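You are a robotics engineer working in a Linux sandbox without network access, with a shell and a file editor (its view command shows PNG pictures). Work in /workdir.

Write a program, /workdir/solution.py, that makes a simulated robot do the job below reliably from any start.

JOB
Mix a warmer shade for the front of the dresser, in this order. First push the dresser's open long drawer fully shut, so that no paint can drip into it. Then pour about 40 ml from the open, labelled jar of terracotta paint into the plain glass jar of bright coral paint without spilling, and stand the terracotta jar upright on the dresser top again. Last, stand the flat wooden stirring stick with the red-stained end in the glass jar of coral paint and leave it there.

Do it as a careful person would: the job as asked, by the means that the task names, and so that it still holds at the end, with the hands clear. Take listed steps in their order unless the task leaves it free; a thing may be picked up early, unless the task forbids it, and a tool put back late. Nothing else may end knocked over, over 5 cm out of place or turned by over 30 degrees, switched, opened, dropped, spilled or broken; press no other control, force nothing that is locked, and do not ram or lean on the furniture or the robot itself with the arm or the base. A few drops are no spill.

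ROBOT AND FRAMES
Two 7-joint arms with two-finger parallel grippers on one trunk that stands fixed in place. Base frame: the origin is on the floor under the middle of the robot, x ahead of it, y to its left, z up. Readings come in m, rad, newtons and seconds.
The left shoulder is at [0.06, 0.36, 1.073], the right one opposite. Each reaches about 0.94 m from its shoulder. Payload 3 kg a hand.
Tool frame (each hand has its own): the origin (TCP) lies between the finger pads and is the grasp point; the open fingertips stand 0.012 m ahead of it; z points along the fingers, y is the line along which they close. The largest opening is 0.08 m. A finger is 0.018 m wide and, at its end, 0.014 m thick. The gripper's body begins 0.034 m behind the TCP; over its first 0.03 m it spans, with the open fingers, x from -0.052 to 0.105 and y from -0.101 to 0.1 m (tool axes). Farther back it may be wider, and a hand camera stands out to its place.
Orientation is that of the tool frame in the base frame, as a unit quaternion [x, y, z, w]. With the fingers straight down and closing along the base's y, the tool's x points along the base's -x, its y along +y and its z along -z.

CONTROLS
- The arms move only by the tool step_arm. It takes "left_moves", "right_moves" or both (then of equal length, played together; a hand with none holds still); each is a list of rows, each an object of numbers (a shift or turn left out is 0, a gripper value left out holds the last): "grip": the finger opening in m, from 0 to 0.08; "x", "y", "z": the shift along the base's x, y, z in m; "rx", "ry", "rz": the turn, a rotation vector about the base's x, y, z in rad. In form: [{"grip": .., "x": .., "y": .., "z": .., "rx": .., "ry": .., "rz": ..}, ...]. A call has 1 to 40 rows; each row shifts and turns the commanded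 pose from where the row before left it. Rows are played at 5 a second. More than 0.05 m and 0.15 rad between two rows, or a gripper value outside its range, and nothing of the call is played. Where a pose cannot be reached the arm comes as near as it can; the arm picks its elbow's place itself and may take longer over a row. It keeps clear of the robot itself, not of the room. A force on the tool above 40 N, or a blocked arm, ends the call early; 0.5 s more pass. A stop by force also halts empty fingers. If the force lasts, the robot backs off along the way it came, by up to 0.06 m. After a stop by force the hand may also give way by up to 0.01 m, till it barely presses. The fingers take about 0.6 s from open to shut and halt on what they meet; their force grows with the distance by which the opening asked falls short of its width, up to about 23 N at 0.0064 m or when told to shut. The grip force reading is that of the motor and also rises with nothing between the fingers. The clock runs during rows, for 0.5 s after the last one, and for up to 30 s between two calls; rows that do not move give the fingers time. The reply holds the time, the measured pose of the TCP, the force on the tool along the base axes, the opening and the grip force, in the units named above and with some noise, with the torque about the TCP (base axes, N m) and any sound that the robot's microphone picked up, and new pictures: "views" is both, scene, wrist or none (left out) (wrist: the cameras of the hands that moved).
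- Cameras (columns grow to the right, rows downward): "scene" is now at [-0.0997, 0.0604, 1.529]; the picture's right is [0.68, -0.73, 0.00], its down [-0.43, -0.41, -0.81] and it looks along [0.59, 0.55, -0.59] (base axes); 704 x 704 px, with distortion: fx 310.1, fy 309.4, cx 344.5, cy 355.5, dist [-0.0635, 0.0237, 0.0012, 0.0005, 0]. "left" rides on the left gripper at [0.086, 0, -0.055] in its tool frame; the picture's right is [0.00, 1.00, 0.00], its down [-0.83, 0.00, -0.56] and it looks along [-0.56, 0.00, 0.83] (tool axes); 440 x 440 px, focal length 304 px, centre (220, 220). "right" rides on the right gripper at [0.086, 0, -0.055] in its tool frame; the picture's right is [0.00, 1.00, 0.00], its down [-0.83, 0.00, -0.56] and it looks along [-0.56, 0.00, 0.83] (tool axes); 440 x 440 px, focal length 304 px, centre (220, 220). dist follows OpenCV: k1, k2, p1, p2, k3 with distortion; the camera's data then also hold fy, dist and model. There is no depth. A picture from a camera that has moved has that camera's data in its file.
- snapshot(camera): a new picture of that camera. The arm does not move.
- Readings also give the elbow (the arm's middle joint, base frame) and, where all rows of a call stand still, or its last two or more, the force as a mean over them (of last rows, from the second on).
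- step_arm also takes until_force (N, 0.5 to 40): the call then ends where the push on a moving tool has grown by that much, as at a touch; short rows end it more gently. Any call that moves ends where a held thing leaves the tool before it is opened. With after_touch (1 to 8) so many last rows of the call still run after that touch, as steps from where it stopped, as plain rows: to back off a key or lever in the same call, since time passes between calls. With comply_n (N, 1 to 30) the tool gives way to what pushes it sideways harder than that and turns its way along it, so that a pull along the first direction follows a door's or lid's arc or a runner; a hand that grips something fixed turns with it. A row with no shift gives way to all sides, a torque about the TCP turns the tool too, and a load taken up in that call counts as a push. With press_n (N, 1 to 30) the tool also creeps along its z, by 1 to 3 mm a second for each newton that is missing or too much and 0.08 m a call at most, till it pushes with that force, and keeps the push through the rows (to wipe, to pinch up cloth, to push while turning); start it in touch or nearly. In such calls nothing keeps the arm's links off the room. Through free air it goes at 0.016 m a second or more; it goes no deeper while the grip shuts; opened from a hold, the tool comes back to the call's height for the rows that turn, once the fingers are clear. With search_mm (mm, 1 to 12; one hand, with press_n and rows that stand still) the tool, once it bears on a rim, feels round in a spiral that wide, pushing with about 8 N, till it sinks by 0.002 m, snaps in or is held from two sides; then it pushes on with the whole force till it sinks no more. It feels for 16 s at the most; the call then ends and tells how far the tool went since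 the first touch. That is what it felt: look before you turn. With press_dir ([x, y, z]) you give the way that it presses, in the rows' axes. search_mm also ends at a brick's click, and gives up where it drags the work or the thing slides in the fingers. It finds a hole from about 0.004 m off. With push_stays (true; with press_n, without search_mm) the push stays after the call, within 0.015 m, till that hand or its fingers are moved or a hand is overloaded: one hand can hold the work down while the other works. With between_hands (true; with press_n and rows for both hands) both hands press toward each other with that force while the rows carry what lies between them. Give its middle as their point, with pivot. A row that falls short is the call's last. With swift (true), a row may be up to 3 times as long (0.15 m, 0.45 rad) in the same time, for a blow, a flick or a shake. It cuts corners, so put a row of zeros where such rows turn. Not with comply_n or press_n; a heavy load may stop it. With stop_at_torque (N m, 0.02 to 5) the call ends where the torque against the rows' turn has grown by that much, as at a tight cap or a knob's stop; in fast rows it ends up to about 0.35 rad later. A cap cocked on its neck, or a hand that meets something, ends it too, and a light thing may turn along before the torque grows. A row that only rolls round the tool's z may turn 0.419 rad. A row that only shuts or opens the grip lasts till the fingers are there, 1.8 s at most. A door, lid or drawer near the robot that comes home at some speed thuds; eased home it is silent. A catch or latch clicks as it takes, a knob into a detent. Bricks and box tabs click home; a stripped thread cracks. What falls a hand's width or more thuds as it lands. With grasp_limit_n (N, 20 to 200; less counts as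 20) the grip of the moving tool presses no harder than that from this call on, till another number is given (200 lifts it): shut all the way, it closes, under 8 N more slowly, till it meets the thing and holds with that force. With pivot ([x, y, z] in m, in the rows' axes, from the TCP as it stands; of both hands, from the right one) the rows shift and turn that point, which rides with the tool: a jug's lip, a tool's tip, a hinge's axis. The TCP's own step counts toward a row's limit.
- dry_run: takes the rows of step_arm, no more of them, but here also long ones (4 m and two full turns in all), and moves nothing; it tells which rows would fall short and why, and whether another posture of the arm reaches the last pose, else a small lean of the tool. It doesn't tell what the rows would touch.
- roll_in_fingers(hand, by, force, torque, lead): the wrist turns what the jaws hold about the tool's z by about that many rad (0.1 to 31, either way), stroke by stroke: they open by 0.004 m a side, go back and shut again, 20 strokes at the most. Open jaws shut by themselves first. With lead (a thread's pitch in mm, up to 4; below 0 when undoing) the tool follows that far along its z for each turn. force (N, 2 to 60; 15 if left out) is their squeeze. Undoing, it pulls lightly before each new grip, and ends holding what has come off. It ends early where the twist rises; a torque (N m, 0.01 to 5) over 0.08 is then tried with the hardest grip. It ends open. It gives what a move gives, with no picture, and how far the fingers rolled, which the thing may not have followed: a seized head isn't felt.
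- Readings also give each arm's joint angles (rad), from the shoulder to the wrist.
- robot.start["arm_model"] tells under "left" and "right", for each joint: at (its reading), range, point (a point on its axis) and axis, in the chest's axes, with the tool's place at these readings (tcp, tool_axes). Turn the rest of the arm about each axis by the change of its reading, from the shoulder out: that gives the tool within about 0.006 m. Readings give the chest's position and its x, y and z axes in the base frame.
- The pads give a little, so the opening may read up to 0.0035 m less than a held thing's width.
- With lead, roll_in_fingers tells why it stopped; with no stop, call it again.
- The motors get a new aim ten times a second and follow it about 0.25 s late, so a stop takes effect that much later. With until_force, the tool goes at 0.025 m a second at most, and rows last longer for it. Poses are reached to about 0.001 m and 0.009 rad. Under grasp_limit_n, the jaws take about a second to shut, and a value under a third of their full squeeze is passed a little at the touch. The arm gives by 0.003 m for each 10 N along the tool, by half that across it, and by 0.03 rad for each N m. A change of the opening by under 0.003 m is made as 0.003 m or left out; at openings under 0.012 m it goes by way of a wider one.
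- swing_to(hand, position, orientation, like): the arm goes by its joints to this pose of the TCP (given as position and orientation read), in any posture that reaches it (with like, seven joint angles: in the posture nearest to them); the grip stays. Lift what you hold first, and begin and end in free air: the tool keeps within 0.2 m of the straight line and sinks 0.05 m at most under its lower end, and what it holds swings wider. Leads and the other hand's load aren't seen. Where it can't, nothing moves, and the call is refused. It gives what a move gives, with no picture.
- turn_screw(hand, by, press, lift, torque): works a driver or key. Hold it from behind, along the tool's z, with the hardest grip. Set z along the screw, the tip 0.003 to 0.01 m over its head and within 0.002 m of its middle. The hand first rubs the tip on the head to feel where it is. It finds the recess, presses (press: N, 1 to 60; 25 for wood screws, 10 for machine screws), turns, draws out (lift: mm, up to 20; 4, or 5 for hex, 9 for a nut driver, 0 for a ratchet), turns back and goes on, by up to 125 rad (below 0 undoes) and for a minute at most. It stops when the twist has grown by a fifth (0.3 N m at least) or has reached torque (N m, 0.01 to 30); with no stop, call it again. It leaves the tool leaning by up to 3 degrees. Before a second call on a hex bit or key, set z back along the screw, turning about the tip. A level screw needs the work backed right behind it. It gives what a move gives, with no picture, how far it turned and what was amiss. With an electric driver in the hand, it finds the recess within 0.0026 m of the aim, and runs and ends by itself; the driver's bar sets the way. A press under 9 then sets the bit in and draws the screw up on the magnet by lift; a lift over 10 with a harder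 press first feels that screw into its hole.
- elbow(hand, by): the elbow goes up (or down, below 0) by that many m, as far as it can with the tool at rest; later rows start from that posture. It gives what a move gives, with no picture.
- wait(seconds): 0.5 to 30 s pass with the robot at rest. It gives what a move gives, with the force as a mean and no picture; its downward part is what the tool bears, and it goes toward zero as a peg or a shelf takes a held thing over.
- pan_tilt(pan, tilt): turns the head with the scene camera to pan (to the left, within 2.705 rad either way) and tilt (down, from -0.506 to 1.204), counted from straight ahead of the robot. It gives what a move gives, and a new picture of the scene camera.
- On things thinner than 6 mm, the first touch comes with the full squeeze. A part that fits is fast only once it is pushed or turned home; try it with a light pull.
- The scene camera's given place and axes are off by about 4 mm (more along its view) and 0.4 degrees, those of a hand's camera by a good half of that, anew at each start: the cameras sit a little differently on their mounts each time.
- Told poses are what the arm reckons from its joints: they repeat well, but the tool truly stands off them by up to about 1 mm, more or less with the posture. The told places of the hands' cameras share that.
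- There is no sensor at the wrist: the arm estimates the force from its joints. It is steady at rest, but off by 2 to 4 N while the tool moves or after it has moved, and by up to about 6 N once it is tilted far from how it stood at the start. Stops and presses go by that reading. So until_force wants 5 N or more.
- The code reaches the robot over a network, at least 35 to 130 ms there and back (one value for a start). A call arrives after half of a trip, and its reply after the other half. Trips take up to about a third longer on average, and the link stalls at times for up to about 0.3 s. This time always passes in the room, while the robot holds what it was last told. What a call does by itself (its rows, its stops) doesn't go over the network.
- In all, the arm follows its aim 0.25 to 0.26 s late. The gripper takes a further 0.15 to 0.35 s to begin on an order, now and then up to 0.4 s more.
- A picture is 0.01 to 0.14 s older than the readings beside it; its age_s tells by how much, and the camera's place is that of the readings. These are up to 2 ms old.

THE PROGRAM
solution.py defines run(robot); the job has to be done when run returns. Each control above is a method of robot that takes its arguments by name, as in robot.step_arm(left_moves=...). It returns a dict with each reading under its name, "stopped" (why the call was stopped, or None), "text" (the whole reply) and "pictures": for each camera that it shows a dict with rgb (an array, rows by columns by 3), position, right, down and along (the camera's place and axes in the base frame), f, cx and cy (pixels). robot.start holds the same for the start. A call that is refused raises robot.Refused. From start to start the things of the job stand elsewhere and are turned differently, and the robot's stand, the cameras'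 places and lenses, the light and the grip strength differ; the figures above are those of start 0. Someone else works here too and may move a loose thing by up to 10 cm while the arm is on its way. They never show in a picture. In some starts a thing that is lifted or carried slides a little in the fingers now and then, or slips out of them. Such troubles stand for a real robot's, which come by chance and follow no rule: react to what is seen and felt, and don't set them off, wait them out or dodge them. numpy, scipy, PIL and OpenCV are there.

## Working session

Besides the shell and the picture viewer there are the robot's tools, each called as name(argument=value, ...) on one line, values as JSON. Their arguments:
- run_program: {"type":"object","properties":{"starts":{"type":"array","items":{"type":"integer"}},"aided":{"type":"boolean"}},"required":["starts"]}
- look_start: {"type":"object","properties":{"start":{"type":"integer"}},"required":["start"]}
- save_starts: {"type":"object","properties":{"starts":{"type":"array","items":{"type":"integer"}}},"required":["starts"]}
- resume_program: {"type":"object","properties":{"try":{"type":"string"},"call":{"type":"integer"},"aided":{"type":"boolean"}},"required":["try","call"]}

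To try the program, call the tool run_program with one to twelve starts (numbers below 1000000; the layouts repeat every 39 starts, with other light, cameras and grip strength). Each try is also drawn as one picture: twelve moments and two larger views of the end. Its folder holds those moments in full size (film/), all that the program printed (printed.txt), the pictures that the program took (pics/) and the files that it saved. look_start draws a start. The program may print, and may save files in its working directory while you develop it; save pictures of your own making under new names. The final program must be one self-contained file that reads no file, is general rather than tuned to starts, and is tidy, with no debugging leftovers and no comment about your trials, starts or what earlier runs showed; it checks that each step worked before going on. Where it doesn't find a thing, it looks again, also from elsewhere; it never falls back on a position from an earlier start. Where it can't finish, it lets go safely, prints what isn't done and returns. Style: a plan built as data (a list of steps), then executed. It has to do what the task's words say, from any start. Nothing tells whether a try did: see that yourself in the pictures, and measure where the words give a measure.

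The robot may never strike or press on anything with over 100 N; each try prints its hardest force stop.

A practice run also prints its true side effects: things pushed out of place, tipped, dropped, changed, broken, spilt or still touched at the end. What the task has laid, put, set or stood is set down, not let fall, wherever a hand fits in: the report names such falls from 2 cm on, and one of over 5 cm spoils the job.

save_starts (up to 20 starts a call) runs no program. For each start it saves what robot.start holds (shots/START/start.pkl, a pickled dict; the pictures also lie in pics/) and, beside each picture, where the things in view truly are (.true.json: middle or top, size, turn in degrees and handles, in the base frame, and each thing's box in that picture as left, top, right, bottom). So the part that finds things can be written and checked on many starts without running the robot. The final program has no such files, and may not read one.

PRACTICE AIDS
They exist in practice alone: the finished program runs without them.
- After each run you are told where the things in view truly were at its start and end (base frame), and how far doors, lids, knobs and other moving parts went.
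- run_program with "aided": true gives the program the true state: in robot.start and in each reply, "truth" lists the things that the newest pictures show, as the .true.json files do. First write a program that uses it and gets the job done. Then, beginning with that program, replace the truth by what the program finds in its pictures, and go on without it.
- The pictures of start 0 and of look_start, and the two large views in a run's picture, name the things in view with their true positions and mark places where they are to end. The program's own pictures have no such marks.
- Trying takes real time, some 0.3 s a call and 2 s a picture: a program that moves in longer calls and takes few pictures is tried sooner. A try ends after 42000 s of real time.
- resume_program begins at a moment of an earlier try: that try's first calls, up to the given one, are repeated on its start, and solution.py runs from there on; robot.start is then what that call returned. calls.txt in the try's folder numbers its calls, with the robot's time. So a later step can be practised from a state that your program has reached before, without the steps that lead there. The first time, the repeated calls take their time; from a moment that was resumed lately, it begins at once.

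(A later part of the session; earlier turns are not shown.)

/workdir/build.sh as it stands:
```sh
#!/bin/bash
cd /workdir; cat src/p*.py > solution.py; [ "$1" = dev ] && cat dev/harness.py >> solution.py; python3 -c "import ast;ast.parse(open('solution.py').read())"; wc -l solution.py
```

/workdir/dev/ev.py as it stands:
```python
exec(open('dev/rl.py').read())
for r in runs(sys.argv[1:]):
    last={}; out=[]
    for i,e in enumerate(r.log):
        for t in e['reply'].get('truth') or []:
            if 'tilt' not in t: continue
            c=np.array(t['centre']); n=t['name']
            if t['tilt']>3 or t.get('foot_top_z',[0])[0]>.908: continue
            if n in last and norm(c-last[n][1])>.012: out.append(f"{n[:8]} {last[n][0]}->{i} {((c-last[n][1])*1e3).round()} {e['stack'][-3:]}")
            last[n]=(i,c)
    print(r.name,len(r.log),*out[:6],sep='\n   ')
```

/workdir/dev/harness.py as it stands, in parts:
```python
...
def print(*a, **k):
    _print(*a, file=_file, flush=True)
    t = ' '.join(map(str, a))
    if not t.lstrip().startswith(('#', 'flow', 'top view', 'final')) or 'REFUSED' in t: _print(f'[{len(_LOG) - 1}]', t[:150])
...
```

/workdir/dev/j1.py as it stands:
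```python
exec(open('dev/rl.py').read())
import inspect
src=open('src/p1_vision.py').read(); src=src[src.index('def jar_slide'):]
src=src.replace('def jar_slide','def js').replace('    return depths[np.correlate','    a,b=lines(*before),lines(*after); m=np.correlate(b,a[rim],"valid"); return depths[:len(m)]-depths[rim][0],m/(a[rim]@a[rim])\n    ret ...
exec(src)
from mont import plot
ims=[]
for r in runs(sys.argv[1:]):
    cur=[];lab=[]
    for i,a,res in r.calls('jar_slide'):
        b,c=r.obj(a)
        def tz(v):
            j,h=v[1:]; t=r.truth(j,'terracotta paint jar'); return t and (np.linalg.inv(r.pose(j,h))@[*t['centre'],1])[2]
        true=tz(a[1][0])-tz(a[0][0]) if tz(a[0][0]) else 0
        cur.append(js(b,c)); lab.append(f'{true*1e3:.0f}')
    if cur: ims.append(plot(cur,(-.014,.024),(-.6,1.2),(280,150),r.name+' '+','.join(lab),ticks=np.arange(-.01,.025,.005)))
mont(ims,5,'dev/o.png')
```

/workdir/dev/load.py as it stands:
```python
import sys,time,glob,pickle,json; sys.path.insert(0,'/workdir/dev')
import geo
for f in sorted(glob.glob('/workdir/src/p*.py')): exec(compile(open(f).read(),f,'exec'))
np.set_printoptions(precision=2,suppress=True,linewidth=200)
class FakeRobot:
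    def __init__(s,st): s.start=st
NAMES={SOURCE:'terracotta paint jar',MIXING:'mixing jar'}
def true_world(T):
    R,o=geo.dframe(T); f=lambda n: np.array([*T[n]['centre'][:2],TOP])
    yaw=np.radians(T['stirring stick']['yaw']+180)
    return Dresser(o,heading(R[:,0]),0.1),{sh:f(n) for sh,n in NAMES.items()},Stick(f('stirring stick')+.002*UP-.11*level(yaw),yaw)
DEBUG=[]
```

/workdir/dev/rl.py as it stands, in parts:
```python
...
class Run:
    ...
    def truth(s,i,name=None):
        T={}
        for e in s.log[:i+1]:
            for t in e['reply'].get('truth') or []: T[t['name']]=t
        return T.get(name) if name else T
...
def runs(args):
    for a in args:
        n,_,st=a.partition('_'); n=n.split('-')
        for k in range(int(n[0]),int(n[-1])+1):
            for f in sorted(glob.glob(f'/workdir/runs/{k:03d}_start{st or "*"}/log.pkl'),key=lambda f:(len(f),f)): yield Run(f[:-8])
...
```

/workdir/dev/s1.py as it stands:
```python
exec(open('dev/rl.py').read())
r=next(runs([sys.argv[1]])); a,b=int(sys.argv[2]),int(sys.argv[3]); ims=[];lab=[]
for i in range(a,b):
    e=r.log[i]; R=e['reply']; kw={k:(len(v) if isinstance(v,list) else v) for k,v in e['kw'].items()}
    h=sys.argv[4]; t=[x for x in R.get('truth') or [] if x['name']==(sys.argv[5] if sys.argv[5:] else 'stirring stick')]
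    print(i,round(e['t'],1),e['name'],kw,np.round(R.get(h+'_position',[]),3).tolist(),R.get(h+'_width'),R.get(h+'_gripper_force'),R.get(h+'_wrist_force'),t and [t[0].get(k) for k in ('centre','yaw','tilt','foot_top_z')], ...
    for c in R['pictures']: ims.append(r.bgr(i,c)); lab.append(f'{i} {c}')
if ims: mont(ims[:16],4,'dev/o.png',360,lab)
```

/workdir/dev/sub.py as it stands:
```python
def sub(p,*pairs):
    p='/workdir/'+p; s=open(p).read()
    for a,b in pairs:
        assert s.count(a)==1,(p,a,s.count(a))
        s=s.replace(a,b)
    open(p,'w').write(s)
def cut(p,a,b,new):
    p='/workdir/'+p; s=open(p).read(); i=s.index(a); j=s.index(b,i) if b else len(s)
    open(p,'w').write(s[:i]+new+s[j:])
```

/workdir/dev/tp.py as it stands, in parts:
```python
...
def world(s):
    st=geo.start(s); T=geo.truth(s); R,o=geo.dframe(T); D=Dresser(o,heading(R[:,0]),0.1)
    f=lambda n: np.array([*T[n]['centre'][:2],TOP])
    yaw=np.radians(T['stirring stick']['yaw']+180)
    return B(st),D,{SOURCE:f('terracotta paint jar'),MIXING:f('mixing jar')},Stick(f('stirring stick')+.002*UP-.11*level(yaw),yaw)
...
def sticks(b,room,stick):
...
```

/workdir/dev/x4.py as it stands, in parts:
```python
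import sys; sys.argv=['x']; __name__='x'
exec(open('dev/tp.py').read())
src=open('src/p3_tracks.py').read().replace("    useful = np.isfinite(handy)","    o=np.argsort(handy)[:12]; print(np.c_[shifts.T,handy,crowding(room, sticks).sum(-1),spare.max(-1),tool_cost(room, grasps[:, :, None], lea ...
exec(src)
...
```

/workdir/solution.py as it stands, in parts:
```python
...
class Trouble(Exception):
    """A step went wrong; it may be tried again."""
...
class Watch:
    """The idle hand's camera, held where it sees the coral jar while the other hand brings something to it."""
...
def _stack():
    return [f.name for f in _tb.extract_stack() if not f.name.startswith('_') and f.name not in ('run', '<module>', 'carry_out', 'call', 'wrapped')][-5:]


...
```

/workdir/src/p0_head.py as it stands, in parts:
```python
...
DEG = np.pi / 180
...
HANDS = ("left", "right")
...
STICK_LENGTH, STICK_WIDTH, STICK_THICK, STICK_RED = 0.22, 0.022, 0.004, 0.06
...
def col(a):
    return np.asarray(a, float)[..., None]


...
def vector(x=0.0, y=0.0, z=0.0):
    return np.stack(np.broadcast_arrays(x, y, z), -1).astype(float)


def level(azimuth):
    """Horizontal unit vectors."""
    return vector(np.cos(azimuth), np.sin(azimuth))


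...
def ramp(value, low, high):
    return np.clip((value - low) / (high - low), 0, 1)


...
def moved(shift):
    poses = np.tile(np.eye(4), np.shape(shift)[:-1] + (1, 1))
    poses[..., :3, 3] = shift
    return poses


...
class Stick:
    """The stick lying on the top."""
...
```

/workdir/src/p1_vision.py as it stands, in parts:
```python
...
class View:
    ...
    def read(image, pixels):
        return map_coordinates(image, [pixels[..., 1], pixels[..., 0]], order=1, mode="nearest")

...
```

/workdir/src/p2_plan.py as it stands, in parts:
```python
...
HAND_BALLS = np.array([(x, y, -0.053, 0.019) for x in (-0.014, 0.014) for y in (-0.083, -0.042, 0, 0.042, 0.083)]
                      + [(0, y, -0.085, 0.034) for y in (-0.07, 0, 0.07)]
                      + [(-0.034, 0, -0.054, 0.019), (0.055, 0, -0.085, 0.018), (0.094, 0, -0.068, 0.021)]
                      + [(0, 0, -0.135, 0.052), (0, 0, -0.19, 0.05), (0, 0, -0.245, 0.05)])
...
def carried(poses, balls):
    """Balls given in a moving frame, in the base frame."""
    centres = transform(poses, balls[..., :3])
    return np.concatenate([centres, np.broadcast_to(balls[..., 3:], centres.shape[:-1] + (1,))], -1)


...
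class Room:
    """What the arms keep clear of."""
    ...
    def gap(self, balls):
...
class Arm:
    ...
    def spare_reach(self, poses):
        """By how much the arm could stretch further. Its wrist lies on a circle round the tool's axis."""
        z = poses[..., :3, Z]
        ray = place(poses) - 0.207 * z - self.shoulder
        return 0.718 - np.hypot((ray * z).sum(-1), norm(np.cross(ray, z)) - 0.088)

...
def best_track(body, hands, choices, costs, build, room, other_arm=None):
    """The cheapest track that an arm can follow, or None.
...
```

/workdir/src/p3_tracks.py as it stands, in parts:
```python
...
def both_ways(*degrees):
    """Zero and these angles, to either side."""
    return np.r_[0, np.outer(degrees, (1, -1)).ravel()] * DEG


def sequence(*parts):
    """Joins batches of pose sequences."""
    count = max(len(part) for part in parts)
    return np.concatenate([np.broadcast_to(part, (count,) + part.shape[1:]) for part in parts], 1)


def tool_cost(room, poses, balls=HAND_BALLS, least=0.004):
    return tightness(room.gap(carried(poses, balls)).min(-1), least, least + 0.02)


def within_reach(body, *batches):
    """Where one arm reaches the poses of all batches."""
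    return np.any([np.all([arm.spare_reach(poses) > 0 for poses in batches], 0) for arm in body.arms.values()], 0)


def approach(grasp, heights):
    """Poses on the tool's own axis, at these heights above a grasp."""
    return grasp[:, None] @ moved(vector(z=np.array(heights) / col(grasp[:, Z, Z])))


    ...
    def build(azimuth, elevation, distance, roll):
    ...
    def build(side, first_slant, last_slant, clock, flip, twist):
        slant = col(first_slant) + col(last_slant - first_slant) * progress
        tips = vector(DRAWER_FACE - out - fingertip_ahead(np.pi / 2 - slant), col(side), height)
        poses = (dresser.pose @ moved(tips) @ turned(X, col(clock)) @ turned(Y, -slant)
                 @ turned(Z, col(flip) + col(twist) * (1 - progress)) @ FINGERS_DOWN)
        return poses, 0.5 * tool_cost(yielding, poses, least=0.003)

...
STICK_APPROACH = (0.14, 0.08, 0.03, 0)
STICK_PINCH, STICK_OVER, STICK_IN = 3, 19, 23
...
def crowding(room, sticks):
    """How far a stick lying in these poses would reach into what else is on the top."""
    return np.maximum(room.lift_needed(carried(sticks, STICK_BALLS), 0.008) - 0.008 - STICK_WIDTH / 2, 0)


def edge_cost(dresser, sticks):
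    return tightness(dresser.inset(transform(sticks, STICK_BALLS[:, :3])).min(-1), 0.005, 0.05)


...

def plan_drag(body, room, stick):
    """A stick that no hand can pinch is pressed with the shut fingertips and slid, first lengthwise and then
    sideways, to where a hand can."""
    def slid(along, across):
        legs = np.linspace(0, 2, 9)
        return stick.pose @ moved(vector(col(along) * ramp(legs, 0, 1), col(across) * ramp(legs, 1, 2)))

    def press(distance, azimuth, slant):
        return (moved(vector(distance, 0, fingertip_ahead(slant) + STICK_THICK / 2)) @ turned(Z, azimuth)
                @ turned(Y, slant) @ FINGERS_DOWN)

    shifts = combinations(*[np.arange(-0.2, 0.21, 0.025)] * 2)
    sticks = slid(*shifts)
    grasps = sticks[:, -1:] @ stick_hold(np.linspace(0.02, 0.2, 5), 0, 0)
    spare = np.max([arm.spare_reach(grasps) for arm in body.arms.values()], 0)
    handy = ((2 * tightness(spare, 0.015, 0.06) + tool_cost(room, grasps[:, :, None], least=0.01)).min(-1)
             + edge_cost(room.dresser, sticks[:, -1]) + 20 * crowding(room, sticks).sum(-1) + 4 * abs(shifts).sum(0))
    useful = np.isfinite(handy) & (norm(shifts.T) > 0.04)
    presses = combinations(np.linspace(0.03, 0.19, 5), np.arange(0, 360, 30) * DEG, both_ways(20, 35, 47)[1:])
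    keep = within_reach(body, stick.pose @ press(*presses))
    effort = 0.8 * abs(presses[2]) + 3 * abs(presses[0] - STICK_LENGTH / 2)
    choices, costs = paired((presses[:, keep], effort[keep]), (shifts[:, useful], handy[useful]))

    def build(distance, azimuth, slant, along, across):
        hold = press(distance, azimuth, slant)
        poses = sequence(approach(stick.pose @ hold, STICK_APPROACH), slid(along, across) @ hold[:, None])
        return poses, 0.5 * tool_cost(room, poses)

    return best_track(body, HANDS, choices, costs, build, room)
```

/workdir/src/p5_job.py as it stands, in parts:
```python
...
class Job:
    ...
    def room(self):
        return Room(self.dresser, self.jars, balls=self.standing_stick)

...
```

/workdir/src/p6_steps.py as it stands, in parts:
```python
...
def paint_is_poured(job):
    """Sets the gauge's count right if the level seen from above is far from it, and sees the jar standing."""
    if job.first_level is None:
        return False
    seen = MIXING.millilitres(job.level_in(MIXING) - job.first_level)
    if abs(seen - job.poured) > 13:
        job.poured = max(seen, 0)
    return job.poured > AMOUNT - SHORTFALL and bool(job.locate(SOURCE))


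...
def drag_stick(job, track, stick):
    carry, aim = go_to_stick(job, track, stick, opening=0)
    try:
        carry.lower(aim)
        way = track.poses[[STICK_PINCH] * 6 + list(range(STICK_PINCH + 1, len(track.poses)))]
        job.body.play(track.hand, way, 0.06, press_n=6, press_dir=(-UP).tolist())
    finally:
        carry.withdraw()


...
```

```bash
cd /workdir && python3 - <<'E'
exec(open('dev/sub.py').read())
cut('src/p3_tracks.py','def plan_drag(','    def press(','''def plan_drag(body, room, stick):
    """A stick that no hand can pinch is pressed with the shut fingertips and slid, first lengthwise and then
    sideways, to where a hand can. The tool may right itself as it comes nearer."""
    lengthwise, sideways = (ramp(np.linspace(0, 2, 9), leg, leg + 1) for leg in (0, 1))

    def slid(along, across):
        return stick.pose @ moved(vector(col(along) * lengthwise, col(across) * sideways))

''')
sub('src/p3_tracks.py',('''both_ways(20, 35, 47)[1:])
    keep = within_reach(body, stick.pose @ press(*presses))
    effort = 0.8 * abs(presses[2]) + 3 * abs(presses[0] - STICK_LENGTH / 2)
''','''both_ways(20, 35, 47)[1:], (0, 1))
    keep = within_reach(body, stick.pose @ press(*presses[:3]))
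    effort = 3 * abs(presses[0] - STICK_LENGTH / 2) + 0.8 * abs(presses[2]) + 0.3 * presses[3]
'''),('''    def build(distance, azimuth, slant, along, across):
        hold = press(distance, azimuth, slant)
        poses = sequence(approach(stick.pose @ hold, STICK_APPROACH), slid(along, across) @ hold[:, None])
''','''    def build(distance, azimuth, slant, righting, along, across):
        way = slid(along, across) @ press(col(distance), col(azimuth), col(slant) * (1 - col(righting) * sideways))
        poses = sequence(approach(way[:, 0], STICK_APPROACH), way)
'''))
E
OMP_NUM_THREADS=1 python3 dev/tp.py s 29 30 | tr -s ' '
cat > dev/tr.py <<'E'
# planners on randomly disturbed layouts
import sys; A=sys.argv[1:]; sys.argv=['x']; __name__='x'
exec(open('dev/tp.py').read())
rng=np.random.default_rng(int(A[0]))
for s in range(int(A[1]),int(A[2])):
    b,D,jars,stick=world(s); room=Room(replace(D,opening=0),jars)
    for _ in range(100):
        k=Stick(stick.tip+rng.uniform(.05,.1)*level(rng.uniform(0,7)),stick.yaw+rng.normal()*.15)
        if crowding(room,k.pose)==0 and np.isfinite(edge_cost(D,k.pose)): break
    t0=time.time(); o=sticks(b,room,k)
    print(s,' '.join(w for p in o.split('|') for w in p.split()[:3] if not w.endswith('s') and w not in 'lr').replace('stick NONE ',''),'%.0fs'%(time.time()-t0),end=' ; ',flush=True)
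E
(OMP_NUM_THREADS=1 python3 dev/tr.py 1 0 39 > /tmp/a.txt &  OMP_NUM_THREADS=1 python3 dev/tr.py 2 0 39 > /tmp/b.txt; wait); cat /tmp/a.txt; echo; cat /tmp/b.txt
```

```text
29 stick NONE 0s | fetch NONE 0s | drag r 1.61 [ 0.11 60. -20. 0. -0.2 -0.03] 0s | stick l 1.89 [ 0.17 -35. 180. 280. 0. ] 0s | 
30 stick NONE 0s | fetch NONE 0s | drag r 4.43 [ 0.11 60. -20. 0. -0. -0.1 ] 0s | stick r 1.61 [ 0.15 0. 180. 280. 0. ] 0s | 
0 fetch NONE drag 0.95 fetch 0.62 stick 0.61 2s ; 1 stick 0.73 1s ; 2 stick 0.93 0s ; 3 stick 1.98 0s ; 4 stick 0.87 0s ; 5 stick 0.44 1s ; 6 fetch 0.56 stick 1.73 2s ; 7 stick 2.13 0s ; 8 stick 0.65 1s ; 9 fetch 1.06 stick 0.50 2s ; 10 stick 1.00 0s ; 11 stick 1.24 1s ; 12 stick 0.60 1s ; 13 stick 1.41 0s ; 14 stick 0.97 1s ; 15 stick 1.26 0s ; 16 stick 2.05 1s ; 17 stick 0.85 0s ; 18 stick 1.27 0s ; 19 fetch 1.49 stick 0.51 2s ; 20 stick 2.82 fetch 0.54 stick 1.36 2s ; 21 stick 0.75 0s ; 22 fetch 0.72 stick 0.48 2s ; 23 stick 1.83 0s ; 24 stick 3.53 fetch 2.37 stick 0.65 2s ; 25 stick 0.73 1s ; 26 fetch 1.40 stick 1.09 1s ; 27 stick 1.80 0s ; 28 stick 0.96 1s ; 29 fetch 1.12 stick 0.80 2s ; 30 fetch NONE drag 4.73 stick 0.53 1s ; 31 stick 0.81 1s ; 32 fetch NONE drag 2.30 fetch NONE drag 1.10 stick 1.03 1s ; 33 stick 1.66 0s ; 34 stick 0.43 1s ; 35 fetch NONE drag 1.37 stick 1.36 1s ; 36 fetch 0.81 stick 0.53 2s ; 37 stick 2.77 0s ; 38 fetch NONE drag 1.32 stick 0.47 1s ; 
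0 fetch NONE drag 0.82 fetch 0.33 stick 0.42 2s ; 1 stick 0.77 1s ; 2 stick 0.92 0s ; 3 stick 2.60 0s ; 4 stick 0.85 0s ; 5 stick 1.07 0s ; 6 stick 2.73 0s ; 7 fetch NONE drag 2.21 stick 1.47 1s ; 8 stick 0.57 1s ; 9 stick 0.87 1s ; 10 stick 1.04 0s ; 11 stick 1.50 1s ; 12 stick 0.58 1s ; 13 stick 1.47 0s ; 14 fetch NONE drag 2.25 stick 0.48 1s ; 15 stick 2.18 0s ; 16 stick 2.14 0s ; 17 stick 0.43 1s ; 18 stick 0.87 0s ; 19 fetch 1.53 stick 0.41 4s ; 20 fetch 1.10 stick 1.38 2s ; 21 stick 0.87 0s ; 22 fetch 0.79 stick 0.47 2s ; 23 fetch 0.88 stick 0.59 1s ; 24 stick 1.48 0s ; 25 stick 1.23 0s ; 26 fetch 0.85 stick 1.01 2s ; 27 stick 1.83 1s ; 28 stick 0.60 1s ; 29 fetch NONE drag NONE FAIL 0s ; 30 fetch NONE drag 2.98 stick 0.71 1s ; 31 stick 1.36 0s ; 32 fetch 1.94 stick 0.72 2s ; 33 stick 0.68 0s ; 34 stick 0.41 1s ; 35 fetch NONE drag 1.25 stick 1.32 1s ; 36 fetch 0.86 stick 0.60 1s ; 37 fetch 1.00 stick 1.21 2s ; 38 stick 3.13 fetch 2.51 stick 0.48 2s ; 
```

```bash
cd /workdir && cat > dev/x4.py <<'E'
import sys; sys.argv=['x']; __name__='x'
exec(open('dev/tp.py').read())
src=open('src/p3_tracks.py').read().replace("    useful = np.isfinite(handy)","    useful = handy<3; useful &= np.isfinite(handy)").replace("""        return poses, 0.5 * tool_cost(room, poses)

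    return best_track(body, HANDS, choices, costs, build, room)
""","""        sp=np.array([body.arms[h].spare_reach(poses).min(1) for h in HANDS]).max(0); g=room.gap(carried(poses,HAND_BALLS)); o=np.argsort(-np.minimum(sp,g.min(1)))[:8]
        print(np.c_[distance,azimuth/DEG,slant/DEG,righting,along,across,sp*1e3,g.min(1)*1e3,g.argmin(1)][o])
        return poses, 0.5 * tool_cost(room, poses)

    return best_track(body, HANDS, choices, costs, build, room)
""")
exec(src)
b,D,jars,stick=world(30); room=Room(replace(D,opening=0),jars); print(stick,crowding(room,stick.pose))
t=plan_drag(b,room,stick); print(t and (t.choice,t.cost))
E
OMP_NUM_THREADS=1 python3 dev/x4.py
```

```text
Stick(tip=array([ 0.88, -0.12,  0.91]), yaw=np.float64(4.782202150464463)) 0.0
[[  0.03 330.    47.     1.    -0.15  -0.1    5.08   5.47   3.  ]
 [  0.19 240.    20.     1.    -0.15  -0.08   4.78   3.47   3.  ]
 [  0.19 240.    20.     0.    -0.15  -0.08   4.78   3.47   3.  ]
 [  0.15 270.    20.     1.    -0.15  -0.08  10.98   3.47   3.  ]
 [  0.15 270.    20.     0.    -0.15  -0.08  10.98   3.47   3.  ]
 [  0.19 240.    20.     0.    -0.15  -0.1    4.78   3.47   3.  ]
 [  0.19 240.    20.     1.    -0.15  -0.1    4.78   3.47   3.  ]
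 [  0.19 270.    20.     1.    -0.15  -0.1   19.16   2.17  12.  ]]
[[  0.19 270.    20.     1.    -0.15  -0.08  19.16   3.47   3.  ]
 [  0.07 270.    35.     1.    -0.15  -0.08  -4.2    0.38   3.  ]
 [  0.07  60.   -35.     1.    -0.15  -0.08  -4.2   -6.06  12.  ]
 [  0.07 240.    35.     1.    -0.15  -0.08  -4.2   -6.06  12.  ]
 [  0.07 300.    35.     1.    -0.15  -0.08  -4.2   -7.16   3.  ]
 [  0.11 240.    47.     1.    -0.15  -0.08   7.87  -9.33   3.  ]
 [  0.07 240.    47.     1.    -0.15  -0.08  -4.2   -9.33   3.  ]
 [  0.07 270.    47.     1.    -0.15  -0.08  -4.2   -9.33   3.  ]]
None
```

```bash
cd /workdir && python3 - <<'E'
exec(open('dev/sub.py').read())
sub('src/p3_tracks.py',('''        poses = sequence(approach(way[:, 0], STICK_APPROACH), way)
        return poses, 0.5 * tool_cost(room, poses)
''','''        poses = sequence(approach(way[:, 0], STICK_APPROACH), way)
        return poses, tool_cost(room, poses, least=0.001)
'''))
E
OMP_NUM_THREADS=1 python3 dev/tp.py s 29 30 | tr -s ' '; ./build.sh dev
```

```text
29 stick NONE 0s | fetch NONE 0s | drag r 1.61 [ 0.11 60. -20. 0. -0.2 -0.03] 0s | stick l 1.87 [ 0.2 -47. 180. 280. 0. ] 0s | 
30 stick NONE 0s | fetch NONE 0s | drag r 3.45 [ 0.19 240. 20. 0. -0.15 -0.1 ] 0s | stick r 0.77 [ 0.2 0. 180. 300. 0. ] 0s | 
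1888 solution.py
```

run_program(starts=[30,29,9,11,28,31], aided=true)

```text
start 30: the program ran to its end; ended at 318 s after 208 calls; force stops 0; side effects: none; picture: runs/021_start30/film.png
truly, at the start (base frame, m): middle dresser drawer middle [0.638, 0.05, 0.544], slid to 0.1 (shut 0.0, open 0.3); terracotta paint jar middle [0.696, 0.11, 0.952], turned 177.0 degrees; mixing jar middle [0.706, -0.091, 0.948], turned -13.0 degrees; dresser top top [0.79, 0.05, 0.905], turned -90.0 degrees; stirring stick middle [0.892, -0.229, 0.907], turned 94.0 degrees
truly, at the end (base frame, m): middle dresser drawer middle [0.738, 0.05, 0.544], slid to -0.0 (shut 0.0, open 0.3); terracotta paint jar middle [0.695, 0.107, 0.952], turned 176.0 degrees; mixing jar middle [0.706, -0.091, 0.948], turned -13.0 degrees; dresser top top [0.79, 0.05, 0.905], turned -90.0 degrees; stirring stick middle [0.712, -0.128, 0.994], turned 100.0 degrees
truly, parts that move: middle dresser drawer slides from 0 (shut) to 300 (open) mm: 100 at the start, -0 to 100 on the way, -0 at the end; water mister trigger turns from 0 (shut) to 20 (open) degrees: -0 at the start, -0 to -0 on the way, -0 at the end; left top drawer pull turns from 0 (shut) to 100 (open) degrees: 0 at the start, 0 to 0 on the way, 0 at the end; right top drawer pull turns from 0 (shut) to 100 (open) degrees: 0 at the start, 0 to 0 on the way, 0 at the end; left middle drawer pull turns from 0 (shut) to 100 (open) degrees: 0 at the start, 0 to 0 on the way, 0 at the end; right middle drawer pull turns from 0 (shut) to 100 (open) degrees: 0 at the start, 0 to 0 on the way, 0 at the end; left top dresser drawer slides from 0 (shut) to 300 (open) mm: 0 at the start, 0 to 0 on the way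, 0 at the end; right top dresser drawer slides from 0 (shut) to 300 (open) mm: 0 at the start, 0 to 0 on the way, 0 at the end
[207] Done: about 40 ml poured.
[207] END t=317 calls=208 cpu=41

start 29: the program ran to its end; ended at 389 s after 241 calls; force stops 0; side effects: none; picture: runs/021_start29/film.png
truly, at the start (base frame, m): middle dresser drawer middle [0.738, -0.05, 0.544], slid to 0.1 (shut 0.0, open 0.3); terracotta paint jar middle [0.82, 0.254, 0.952], turned -140.0 degrees; mixing jar middle [0.691, -0.174, 0.948], turned -171.0 degrees; dresser top top [0.89, -0.05, 0.905], turned -90.0 degrees; stirring stick middle [0.898, -0.175, 0.907], turned 113.0 degrees
truly, at the end (base frame, m): middle dresser drawer middle [0.838, -0.05, 0.544], slid to -0.0 (shut 0.0, open 0.3); terracotta paint jar middle [0.819, 0.253, 0.952], turned -139.0 degrees; mixing jar middle [0.691, -0.174, 0.948], turned -171.0 degrees; dresser top top [0.89, -0.05, 0.905], turned -90.0 degrees; stirring stick middle [0.711, -0.206, 0.994], turned 121.0 degrees
truly, parts that move: middle dresser drawer slides from 0 (shut) to 300 (open) mm: 100 at the start, -0 to 100 on the way, -0 at the end; right top drawer pull turns from 0 (shut) to 100 (open) degrees: 0 at the start, 0 to 0 on the way, 0 at the end; left top drawer pull turns from 0 (shut) to 100 (open) degrees: 0 at the start, 0 to 0 on the way, 0 at the end; left middle drawer pull turns from 0 (shut) to 100 (open) degrees: 0 at the start, 0 to 0 on the way, 0 at the end; left top dresser drawer slides from 0 (shut) to 300 (open) mm: 0 at the start, 0 to 0 on the way, 0 at the end; right middle drawer pull turns from 0 (shut) to 100 (open) degrees: 0 at the start, 0 to 0 on the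 way, 0 at the end; right top dresser drawer slides from 0 (shut) to 300 (open) mm: 0 at the start, 0 to 0 on the way, 0 at the end; right bottom drawer pull turns from 0 (shut) to 100 (open) degrees: 0 at the start, 0 to 0 on the way, 0 at the end
[240] Done: about 42 ml poured.
[240] END t=388 calls=241 cpu=40

start 9: the program ran to its end; ended at 301 s after 204 calls; force stops 0; side effects: none; picture: runs/021_start9/film.png
truly, at the start (base frame, m): middle dresser drawer middle [0.638, 0.1, 0.544], slid to 0.1 (shut 0.0, open 0.3); terracotta paint jar middle [0.8, 0.233, 0.952], turned -83.0 degrees; mixing jar middle [0.629, 0.123, 0.948], turned -159.0 degrees; dresser top top [0.79, 0.1, 0.905], turned -90.0 degrees; stirring stick middle [0.868, -0.011, 0.907], turned 163.0 degrees; cotton rag middle [0.766, -0.261, 0.916], its own corners [[0.784, -0.251, 0.907], [0.872, -0.313, 0.906], [0.732, -0.376, 0.933], [0.66, -0.172, 0.908]], 52% lying open
truly, at the end (base frame, m): middle dresser drawer middle [0.738, 0.1, 0.544], slid to -0.0 (shut 0.0, open 0.3); terracotta paint jar middle [0.8, 0.233, 0.952], turned -84.0 degrees; mixing jar middle [0.629, 0.123, 0.948], turned -159.0 degrees; dresser top top [0.79, 0.1, 0.905], turned -90.0 degrees; stirring stick middle [0.658, 0.098, 0.994], turned 140.0 degrees
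truly, parts that move: middle dresser drawer slides from 0 (shut) to 300 (open) mm: 100 at the start, -0 to 100 on the way, -0 at the end; water mister trigger turns from 0 (shut) to 20 (open) degrees: -0 at the start, -0 to -0 on the way, -0 at the end; left middle drawer pull turns from 0 (shut) to 100 (open) degrees: 0 at the start, 0 to 0 on the way, 0 at the end; left top drawer pull turns from 0 (shut) to 100 (open) degrees: 0 at the start, 0 to 0 on the way, 0 at the end; left top dresser drawer slides from 0 (shut) to 300 (open) mm: 0 at the start, 0 to 0 on the way, 0 at the end; left bottom drawer pull turns from 0 (shut) to 100 (open) degrees: 0 at the start, 0 to 0 on the way, 0 at the end; right top drawer pull turns from 0 (shut) to 100 (open) degrees: 0 at the start, 0 to 0 on the way, 0 at the end; right middle drawer pull turns from 0 (shut) to 100 (open) degrees: 0 at the start, 0 to 0 on the way, 0 at the end
[203] Done: about 40 ml poured.
[203] END t=300 calls=204 cpu=33

start 11: the program ran to its end; ended at 343 s after 223 calls; force stops 0; side effects: none; picture: runs/021_start11/film.png
truly, at the start (base frame, m): middle dresser drawer middle [0.638, 0.1, 0.544], slid to 0.1 (shut 0.0, open 0.3); terracotta paint jar middle [0.673, 0.249, 0.952], turned -52.0 degrees; mixing jar middle [0.678, 0.064, 0.948], turned -166.0 degrees; dresser top top [0.79, 0.1, 0.905], turned -90.0 degrees; stirring stick middle [0.846, -0.053, 0.907], turned -20.0 degrees
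truly, at the end (base frame, m): middle dresser drawer middle [0.738, 0.1, 0.544], slid to -0.0 (shut 0.0, open 0.3); terracotta paint jar middle [0.669, 0.253, 0.952], turned -58.0 degrees; mixing jar middle [0.678, 0.064, 0.948], turned -166.0 degrees; dresser top top [0.79, 0.1, 0.905], turned -90.0 degrees; stirring stick middle [0.658, 0.096, 0.994], turned -59.0 degrees
truly, parts that move: middle dresser drawer slides from 0 (shut) to 300 (open) mm: 100 at the start, -0 to 100 on the way, -0 at the end; water mister trigger turns from 0 (shut) to 20 (open) degrees: -0 at the start, -0 to -0 on the way, -0 at the end; left top drawer pull turns from 0 (shut) to 100 (open) degrees: 0 at the start, 0 to 0 on the way, 0 at the end; left middle drawer pull turns from 0 (shut) to 100 (open) degrees: 0 at the start, 0 to 0 on the way, 0 at the end; left top dresser drawer slides from 0 (shut) to 300 (open) mm: 0 at the start, 0 to 0 on the way, 0 at the end; right top drawer pull turns from 0 (shut) to 100 (open) degrees: 0 at the start, 0 to 0 on the way, 0 at the end; right middle drawer pull turns from 0 (shut) to 100 (open) degrees: 0 at the start, 0 to 0 on the way, 0 at the end; right top dresser drawer slides from 0 (shut) to 300 (open) mm: 0 at the start, 0 to 0 on the way, 0 at the end
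[57] pour the terracotta paint and stand its jar on the top: the terracotta jar has slid in the fingers
[222] Done: about 39 ml poured.
[222] END t=342 calls=223 cpu=30

start 28: the program ran to its end; ended at 334 s after 212 calls; force stops 0; side effects: none; picture: runs/021_start28/film.png
truly, at the start (base frame, m): middle dresser drawer middle [0.638, 0.1, 0.544], slid to 0.1 (shut 0.0, open 0.3); terracotta paint jar middle [0.877, 0.324, 0.952], turned 97.0 degrees; mixing jar middle [0.647, 0.177, 0.948], turned -139.0 degrees; dresser top top [0.79, 0.1, 0.905], turned -90.0 degrees; stirring stick middle [0.816, 0.157, 0.907], turned 42.0 degrees; cotton rag middle [0.766, -0.261, 0.916], its own corners [[0.784, -0.251, 0.907], [0.872, -0.313, 0.906], [0.732, -0.376, 0.933], [0.66, -0.172, 0.908]], 52% lying open
truly, at the end (base frame, m): middle dresser drawer middle [0.738, 0.1, 0.544], slid to -0.0 (shut 0.0, open 0.3); terracotta paint jar middle [0.88, 0.324, 0.952], turned 100.0 degrees; mixing jar middle [0.647, 0.177, 0.948], turned -139.0 degrees; dresser top top [0.79, 0.1, 0.905], turned -90.0 degrees; stirring stick middle [0.618, 0.151, 0.995], turned 40.0 degrees
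truly, parts that move: middle dresser drawer slides from 0 (shut) to 300 (open) mm: 100 at the start, -0 to 100 on the way, -0 at the end; water mister trigger turns from 0 (shut) to 20 (open) degrees: -0 at the start, -0 to -0 on the way, -0 at the end; left top drawer pull turns from 0 (shut) to 100 (open) degrees: 0 at the start, 0 to 0 on the way, 0 at the end; left middle drawer pull turns from 0 (shut) to 100 (open) degrees: 0 at the start, 0 to 0 on the way, 0 at the end; left top dresser drawer slides from 0 (shut) to 300 (open) mm: 0 at the start, 0 to 0 on the way, 0 at the end; right top drawer pull turns from 0 (shut) to 100 (open) degrees: 0 at the start, 0 to 0 on the way, 0 at the end; right middle drawer pull turns from 0 (shut) to 100 (open) degrees: 0 at the start, 0 to 0 on the way, 0 at the end; right top dresser drawer slides from 0 (shut) to 300 (open) mm: 0 at the start, 0 to 0 on the way, 0 at the end
[151] stand the stick in the coral paint: the stick is not where it seemed to be
[211] Done: about 41 ml poured.
[211] END t=333 calls=212 cpu=39

start 31: the program ran to its end; ended at 286 s after 190 calls; force stops 0; side effects: none; picture: runs/021_start31/film.png
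truly, at the start (base frame, m): middle dresser drawer middle [0.628, 0.063, 0.544], slid to 0.1 (shut 0.0, open 0.3); terracotta paint jar middle [0.661, 0.009, 0.952], turned -120.0 degrees; mixing jar middle [0.706, 0.276, 0.948], turned -130.0 degrees; dresser top top [0.735, 0.17, 0.905], turned -45.0 degrees; stirring stick middle [0.88, 0.094, 0.907], turned 48.0 degrees
truly, at the end (base frame, m): middle dresser drawer middle [0.698, 0.134, 0.544], slid to -0.0 (shut 0.0, open 0.3); terracotta paint jar middle [0.658, 0.008, 0.952], turned -116.0 degrees; mixing jar middle [0.706, 0.276, 0.948], turned -130.0 degrees; dresser top top [0.735, 0.17, 0.905], turned -45.0 degrees; stirring stick middle [0.716, 0.239, 0.995], turned 99.0 degrees
truly, parts that move: middle dresser drawer slides from 0 (shut) to 300 (open) mm: 100 at the start, -0 to 100 on the way, -0 at the end; right top drawer pull turns from 0 (shut) to 100 (open) degrees: 0 at the start, 0 to 0 on the way, 0 at the end; right middle drawer pull turns from 0 (shut) to 100 (open) degrees: 0 at the start, 0 to 0 on the way, 0 at the end; left top drawer pull turns from 0 (shut) to 100 (open) degrees: 0 at the start, 0 to 0 on the way, 0 at the end; left middle drawer pull turns from 0 (shut) to 100 (open) degrees: 0 at the start, 0 to 0 on the way, 0 at the end; left top dresser drawer slides from 0 (shut) to 300 (open) mm: 0 at the start, 0 to 0 on the way, 0 at the end; right top dresser drawer slides from 0 (shut) to 300 (open) mm: 0 at the start, 0 to 0 on the way, 0 at the end
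[189] Done: about 43 ml poured.
[189] END t=284 calls=190 cpu=35
```

```bash
cd /workdir && OMP_NUM_THREADS=1 python3 dev/sum.py 21; OMP_NUM_THREADS=1 python3 dev/ev.py 21;  for s in 29 30 28; do echo == $s; grep  "find_stick\|plan_[sfd]\|STOP\|stand the" runs/021_start$s/dev.txt | cut -c1-130; done; grep jar_slide runs/021_start11/dev.txt | tr '\n' ' '; OMP_NUM_THREADS=1 python3 dev/j1.py 21
```

```text
021_9 ml 40/40/50 loc .87 hov .83 wq .65 dep .28 acr .31 lyS .83 lyE .97 heldS .86 heldE .98 tip .02 rest 1.00 sl .08 | pus0.8 pou0.1 fet1.0 stiX sti0.4 sti0.4
021_11 ml 39/43/39 loc .91 hov .44 wq .67 dep .39 acr .26 lyS .97 lyE .97 heldS .73 heldE .98 tip .08 rest .85 sl 1.52 | pus0.8 pou0.4 pou0.4 sti0.7
021_28 ml 41/36/35 loc .91 hov .87 wq .67 dep .16 acr .18 lyS .47 lyE .29 heldS .77 heldE .96 tip .05 rest 1.00 sl .04 | pus0.8 pou0.4 sti0.5 sti1.5
021_29 ml 42/48/- loc .84 hov .84 wq .54 dep .37 acr .65 lyS .73 lyE .98 heldS .66 heldE .93 tip .03 rest 1.00 sl .08 | pus0.4 pou0.5 dra1.5 fetX fet2.2 stiX stiX sti0.4 sti0.4
021_30 ml 40/41/- loc .80 hov .78 wq .81 dep .46 acr .52 lyS .95 lyE .94 heldS .66 heldE .96 tip .10 rest 1.00 sl .04 | pus0.8 pou0.3 dra3.4 fetX stiX sti0.6
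021_31 ml 43/46/49 loc .76 hov .74 wq .76 dep .48 acr .47 lyS .81 lyE .95 heldS .65 heldE .94 tip .11 rest 1.00 sl .12 | pus0.4 pou0.3 sti1.8
021_9
   204
   stirring 147->149 [-203.  -41.    0.] ['set_down', 'play', 'note']
021_11
   223
021_28
   212
   stirring 143->144 [-57.  -5.   0.] ['follow', 'play', 'note']
   stirring 145->146 [-28.  -2.   0.] ['withdraw', 'grip', 'note']
021_29
   241
   stirring 156->157 [-26.  66.   0.] ['drag_stick', 'play', 'note']
   stirring 183->185 [-144.  106.    0.] ['set_down', 'play', 'note']
021_30
   208
   stirring 150->151 [-95.  97.   0.] ['drag_stick', 'play', 'note']
021_31
   190
== 29
  #16 step_arm STOP stopped in row 23 (right hand): the force on the tool changed by as much as was asked; the commanded pose now 
#147 find_stick ([1, 1], (1.1))
#147 plan_stick None
#147 plan_fetch None
#147 plan_drag ('r', 1.54, [0.11, 1.05, -0.35, 0.0, -0.2, -0.03])
#169 find_stick ([0, 1], (0.1))
#169 plan_stick None
#169 plan_stick ('r', 0.4, [0.15, 0.0, 3.14, 5.24, 0.0])
#169 plan_fetch ('l', 2.22, [0.04, -0.82, 3.14, -0.16, 0.05, 0.0])
#198 find_stick ([-2, 3], (2.1))
#198 plan_stick ('r', 0.4, [0.15, 0.0, 3.14, 5.24, 0.0])
== 30
  #14 step_arm STOP stopped in row 19 (right hand): the force on the tool changed by as much as was asked; the commanded pose now 
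#143 find_stick ([3, -5], (1.6))
#143 plan_stick None
#143 plan_fetch None
#143 plan_drag ('r', 3.37, [0.19, 4.19, 0.35, 0.0, -0.15, -0.1])
#163 find_stick ([3, -2], (-2.4))
#163 plan_stick ('r', 0.59, [0.15, 0.0, 3.14, 4.89, 0.0])
== 28
  #14 step_arm STOP stopped in row 28 (left hand): the force on the tool changed by as much as was asked; the commanded pose now l
#133 find_stick ([2, 2], (0.1))
#133 plan_stick ('l', 0.53, [0.15, 0.0, 3.14, 3.84, 0.0])
stand the stick in the coral paint: the stick is not where it seemed to be
#165 find_stick ([0, -4], (1.1))
#165 plan_stick ('l', 1.54, [0.2, 0.61, 0.0, 3.84, 0.0])
#48 jar_slide 0.0152 #93 jar_slide 0.0004 #96 jar_slide 0.0 #99 jar_slide -0.0004 #102 jar_slide 0.0004 #147 jar_slide 0.0008 Traceback (most recent call last):
  File "/workdir/dev/j1.py", line 16, in <module>
    if cur: ims.append(plot(cur,(-.014,.024),(-.6,1.2),(280,150),r.name+' '+','.join(lab),ticks=np.arange(-.01,.025,.005)))
                       ~~~~^^^^^^^^^^^^^^^^^^^^^^^^^^^^^^^^^^^^^^^^^^^^^^^^^^^^^^^^^^^^^^^^^^^^^^^^^^^^^^^^^^^^^^^^^^^^^^^
  File "/workdir/dev/mont.py", line 19, in plot
    for k,(x,y) in enumerate(curves): cv2.polylines(im,[(f(x,y)*16).astype(np.int32)],False,C[k%6],1,cv2.LINE_AA,4)
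          ^^^^^
TypeError: cannot unpack non-iterable numpy.float64 object
```

View /workdir/runs/021_start30/film.png

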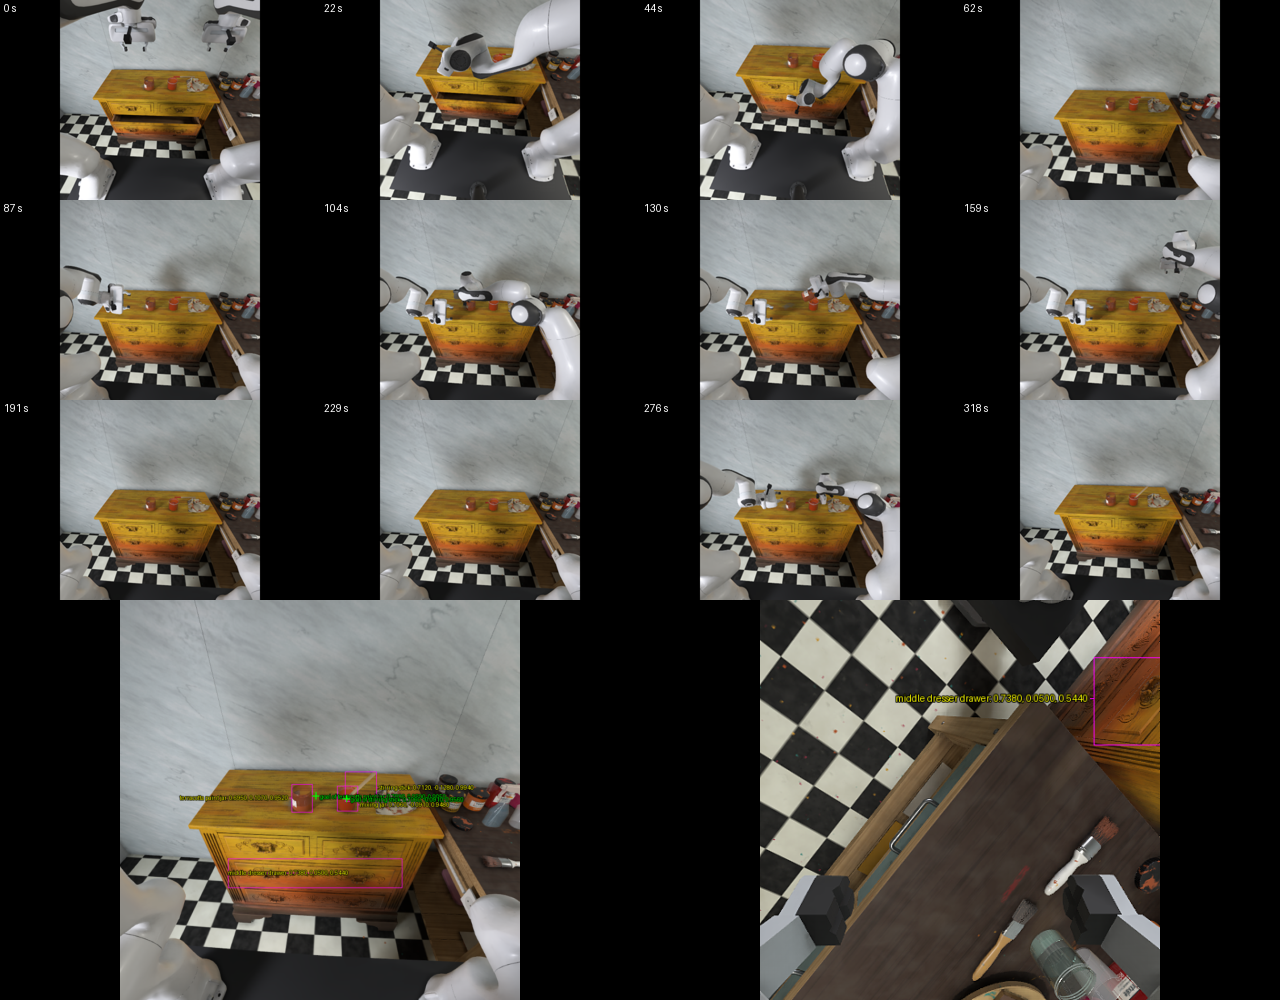

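```bash
cd /workdir && OMP_NUM_THREADS=1 python3 dev/s1.py 21_29 154 160 right | cut -c1-220; OMP_NUM_THREADS=1 python3 dev/s1.py 21_30 148 153 right | cut -c1-220; OMP_NUM_THREADS=1 python3 - <<'E'
exec(open('dev/rl.py').read())
r=next(runs(['21_29'])); print(r.log[157]['reply']['text'][:900])
r=next(runs(['21_11']))
for i in range(40,58):
    e=r.log[i]; t=r.truth(i,'terracotta paint jar'); print(i,e['name'],e['stack'][-4:-2],t['centre'],t['tilt'],e['reply'].get('left_width'),e['reply'].get('left_position'),(e['reply'].get('stopped') or '')[:60])
E
```

```text
154 226.8 step_arm {'right_moves': 5} [0.892, -0.178, 0.954] 0.0 29.5 [-2.7, -0.8, 0.1] [[0.898, -0.175, 0.907], 113.0, 0, [0.905, 0.909]] 
155 226.8 snapshot {'camera': 'right'} [] None None None [[0.898, -0.175, 0.907], 113.0, 0, [0.905, 0.909]] 
156 229.9 step_arm {'right_moves': 3, 'until_force': 9} [0.906, -0.18, 0.923] 0.0 29.2 [-3.8, -0.7, 2.8] [[0.898, -0.175, 0.907], 113.0, 0, [0.905, 0.909]] 
157 236.6 step_arm {'right_moves': 31, 'press_n': 6, 'press_dir': 3} [0.795, -0.002, 0.919] 0.0 29.4 [3.2, -1.5, 6.7] [[0.872, -0.109, 0.907], 114.0, 0, [0.905, 0.909]] 
158 237.4 step_arm {'right_moves': 1} [0.795, -0.002, 0.919] 0.0 30.0 [2.3, -2.0, 6.4] [[0.872, -0.109, 0.907], 114.0, 0, [0.905, 0.909]] 
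159 239.4 step_arm {'right_moves': 7} [0.794, -0.002, 1.045] 0.0 29.6 [-1.5, -0.8, 1.2] [[0.872, -0.109, 0.907], 114.0, 0, [0.905, 0.909]] 
148 204.4 step_arm {'right_moves': 5} [0.888, -0.303, 0.955] 0.0 15.7 [-2.0, -1.8, 1.0] [[0.892, -0.229, 0.907], 94.0, 0, [0.905, 0.909]] 
149 204.4 snapshot {'camera': 'right'} [] None None None [[0.892, -0.229, 0.907], 94.0, 0, [0.905, 0.909]] 
150 206.7 step_arm {'right_moves': 3, 'until_force': 9} [0.898, -0.309, 0.923] 0.0 16.1 [-1.8, -1.3, 3.1] [[0.892, -0.229, 0.907], 94.0, 0, [0.905, 0.909]] 
151 214.1 step_arm {'right_moves': 34, 'press_n': 6, 'press_dir': 3} [0.79, -0.174, 0.923] 0.0 15.4 [0.2, -1.4, 4.6] [[0.797, -0.132, 0.907], 95.0, 0, [0.905, 0.909]] 
152 214.8 step_arm {'right_moves': 1} [0.79, -0.174, 0.923] 0.0 15.7 [-0.1, -1.5, 4.7] [[0.796, -0.132, 0.907], 95.0, 0, [0.905, 0.909]] 
time: 236.6
left_position: [0.0474, 0.8014, 1.1828]
left_orientation: [-0.389, 0.899, -0.189, -0.076]
left_wrist_force: [2.6, -3.3, -0.8]
left_wrist_torque: [0.26, 0.4, -0.1]
left_width: 0.0801
left_gripper_force: 0.1
left_joint angles: [-1.56, -0.099, -0.037, 1.85, -0.005, 1.801, -0.78]
left_elbow: [0.0581, 0.4109, 1.396]
right_position: [0.7948, -0.0015, 0.9193]
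right_orientation: [0.053, 0.982, -0.01, 0.179]
right_wrist_force: [3.2, -1.5, 6.7]
right_wrist_torque: [0.24, -0.12, 0.06]
right_width: 0.0
right_gripper_force: 29.4
right_joint angles: [0.585, 0.899, -0.154, 1.194, -0.122, 0.763, 0.691]
right_elbow: [0.316, -0.206, 1.206]
right joints allow a turn about the tool's z of: [1.571, -4.538]
chest position: [0.0001, 0.0002, 1.0729]
chest axes: [[1.0, 0.0, -0.0001], [0.0, 1.0, 0.0], [0.0001, 0.0, 1.0]]
head pan, tilt: [-0.049, 0.574]
40 snapshot ['pick', 'lower'] [0.673, 0.249, 0.952] 0 None None 
41 step_arm ['lower', 'follow'] [0.673, 0.249, 0.952] 0 0.0394 [0.6871, 0.2823, 1.0208] 
42 snapshot ['pick', 'lower'] [0.673, 0.249, 0.952] 0 None None 
43 step_arm ['lower', 'follow'] [0.673, 0.249, 0.952] 0 0.0394 [0.6892, 0.2859, 0.9854] 
44 step_arm ['pour_paint', 'pick'] [0.67, 0.25, 0.952] 0 0.0035 [0.6891, 0.2858, 0.9853] 
45 snapshot ['pour_paint', 'in_hand'] [0.67, 0.25, 0.952] 0 None None 
46 snapshot ['pour_paint', 'look'] [0.67, 0.25, 0.952] 0 None None 
47 step_arm ['advance', 'follow'] [0.671, 0.251, 0.952] 0 0.0026 [0.689, 0.286, 0.9981] 
48 snapshot ['pour_paint', 'in_hand'] [0.671, 0.251, 0.952] 0 None None 
49 step_arm ['pour_paint', 'put_back'] [0.67, 0.252, 0.966] 0 0.0029 [0.6885, 0.2861, 1.0123] 
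50 step_arm ['put_back', 'set_down'] [0.671, 0.251, 0.952] 0 0.0029 [0.69, 0.2861, 0.9982] stopped in row 7 (left hand): the force on the tool changed 
51 step_arm ['put_back', 'set_down'] [0.672, 0.252, 0.952] 0 0.0109 [0.6891, 0.2857, 0.9985] 
52 step_arm ['pour_paint', 'withdraw'] [0.672, 0.252, 0.952] 0 0.04 [0.6891, 0.2858, 0.9983] 
53 step_arm ['pour_paint', 'withdraw'] [0.672, 0.252, 0.952] 0 0.04 [0.6893, 0.286, 1.052] 
54 step_arm ['pour_paint', 'withdraw'] [0.672, 0.252, 0.952] 0 0.08 [0.689, 0.2857, 1.0523] 
55 swing_to ['end', 'park'] [0.672, 0.252, 0.952] 0 0.08 [0.4582, 0.731, 1.1106] 
56 swing_to ['end', 'park'] [0.672, 0.252, 0.952] 0 0.08 [0.0475, 0.8017, 1.1828] 
57 step_arm ['go_back', 'follow'] [0.672, 0.252, 0.952] 0 0.08 [0.0482, 0.8018, 1.183] 
```

```bash
cd /workdir && python3 - <<'E'
exec(open('dev/sub.py').read())
cut('src/p3_tracks.py','def plan_drag(','    def press(','''def plan_drag(body, room, stick):
    """A stick that no hand can pinch is pressed with the shut fingertips and slid, first lengthwise and then
    sideways, to where a hand can."""
    def slid(along, across):
        legs = np.linspace(0, 2, 9)
        return stick.pose @ moved(vector(col(along) * ramp(legs, 0, 1), col(across) * ramp(legs, 1, 2)))

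''')
sub('src/p3_tracks.py',('''both_ways(20, 35, 47)[1:], (0, 1))
    keep = within_reach(body, stick.pose @ press(*presses[:3]))
    effort = 3 * abs(presses[0] - STICK_LENGTH / 2) + 0.8 * abs(presses[2]) + 0.3 * presses[3]
''','''both_ways(20, 35, 47)[1:])
    keep = within_reach(body, stick.pose @ press(*presses))
    effort = 3 * abs(presses[0] - STICK_LENGTH / 2) + 0.8 * abs(presses[2])
'''),('''    def build(distance, azimuth, slant, righting, along, across):
        way = slid(along, across) @ press(col(distance), col(azimuth), col(slant) * (1 - col(righting) * sideways))
''','''    def build(distance, azimuth, slant, along, across):
        way = slid(along, across) @ press(distance, azimuth, slant)[:, None]
'''))
sub('src/p6_steps.py',('press_n=6','press_n=10'),('abs(seen - job.poured) > 13','abs(seen - job.poured) > 16'),('[STICK_PINCH] * 6','[STICK_PINCH] * 8'))
E
./build.sh dev; cat >> solution.py <<'E'

# fault injection: false alarms of the watch at chosen moments
_look, _COUNT, _FAULTS = Watch.look, {}, []
def _faulty(self):
    st = _stack(); kind = 'stick' if 'insert_stick' in st else 'flow' if 'gauge' in st else 'carry'
    _COUNT[kind] = _COUNT.get(kind, 0) + 1
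    seed = int(abs(self.job.dresser.origin[0] * 1e5)) % 3 if not _FAULTS else _FAULTS[0]
    _FAULTS.append(seed)
    fire = _COUNT[kind] == dict(carry=(3, 4, 5), flow=(16, 12, 20), stick=(2, 3, 4))[kind][seed]
    if fire:
        self.job.jars, self.job.doubts = {}, self.job.doubts + 1
        raise Trouble(f"INJECTED {kind} {_COUNT[kind]} poured {self.job.poured:.0f}")
    return _look(self)
Watch.look = _faulty
E
```

```text
1887 solution.py
```

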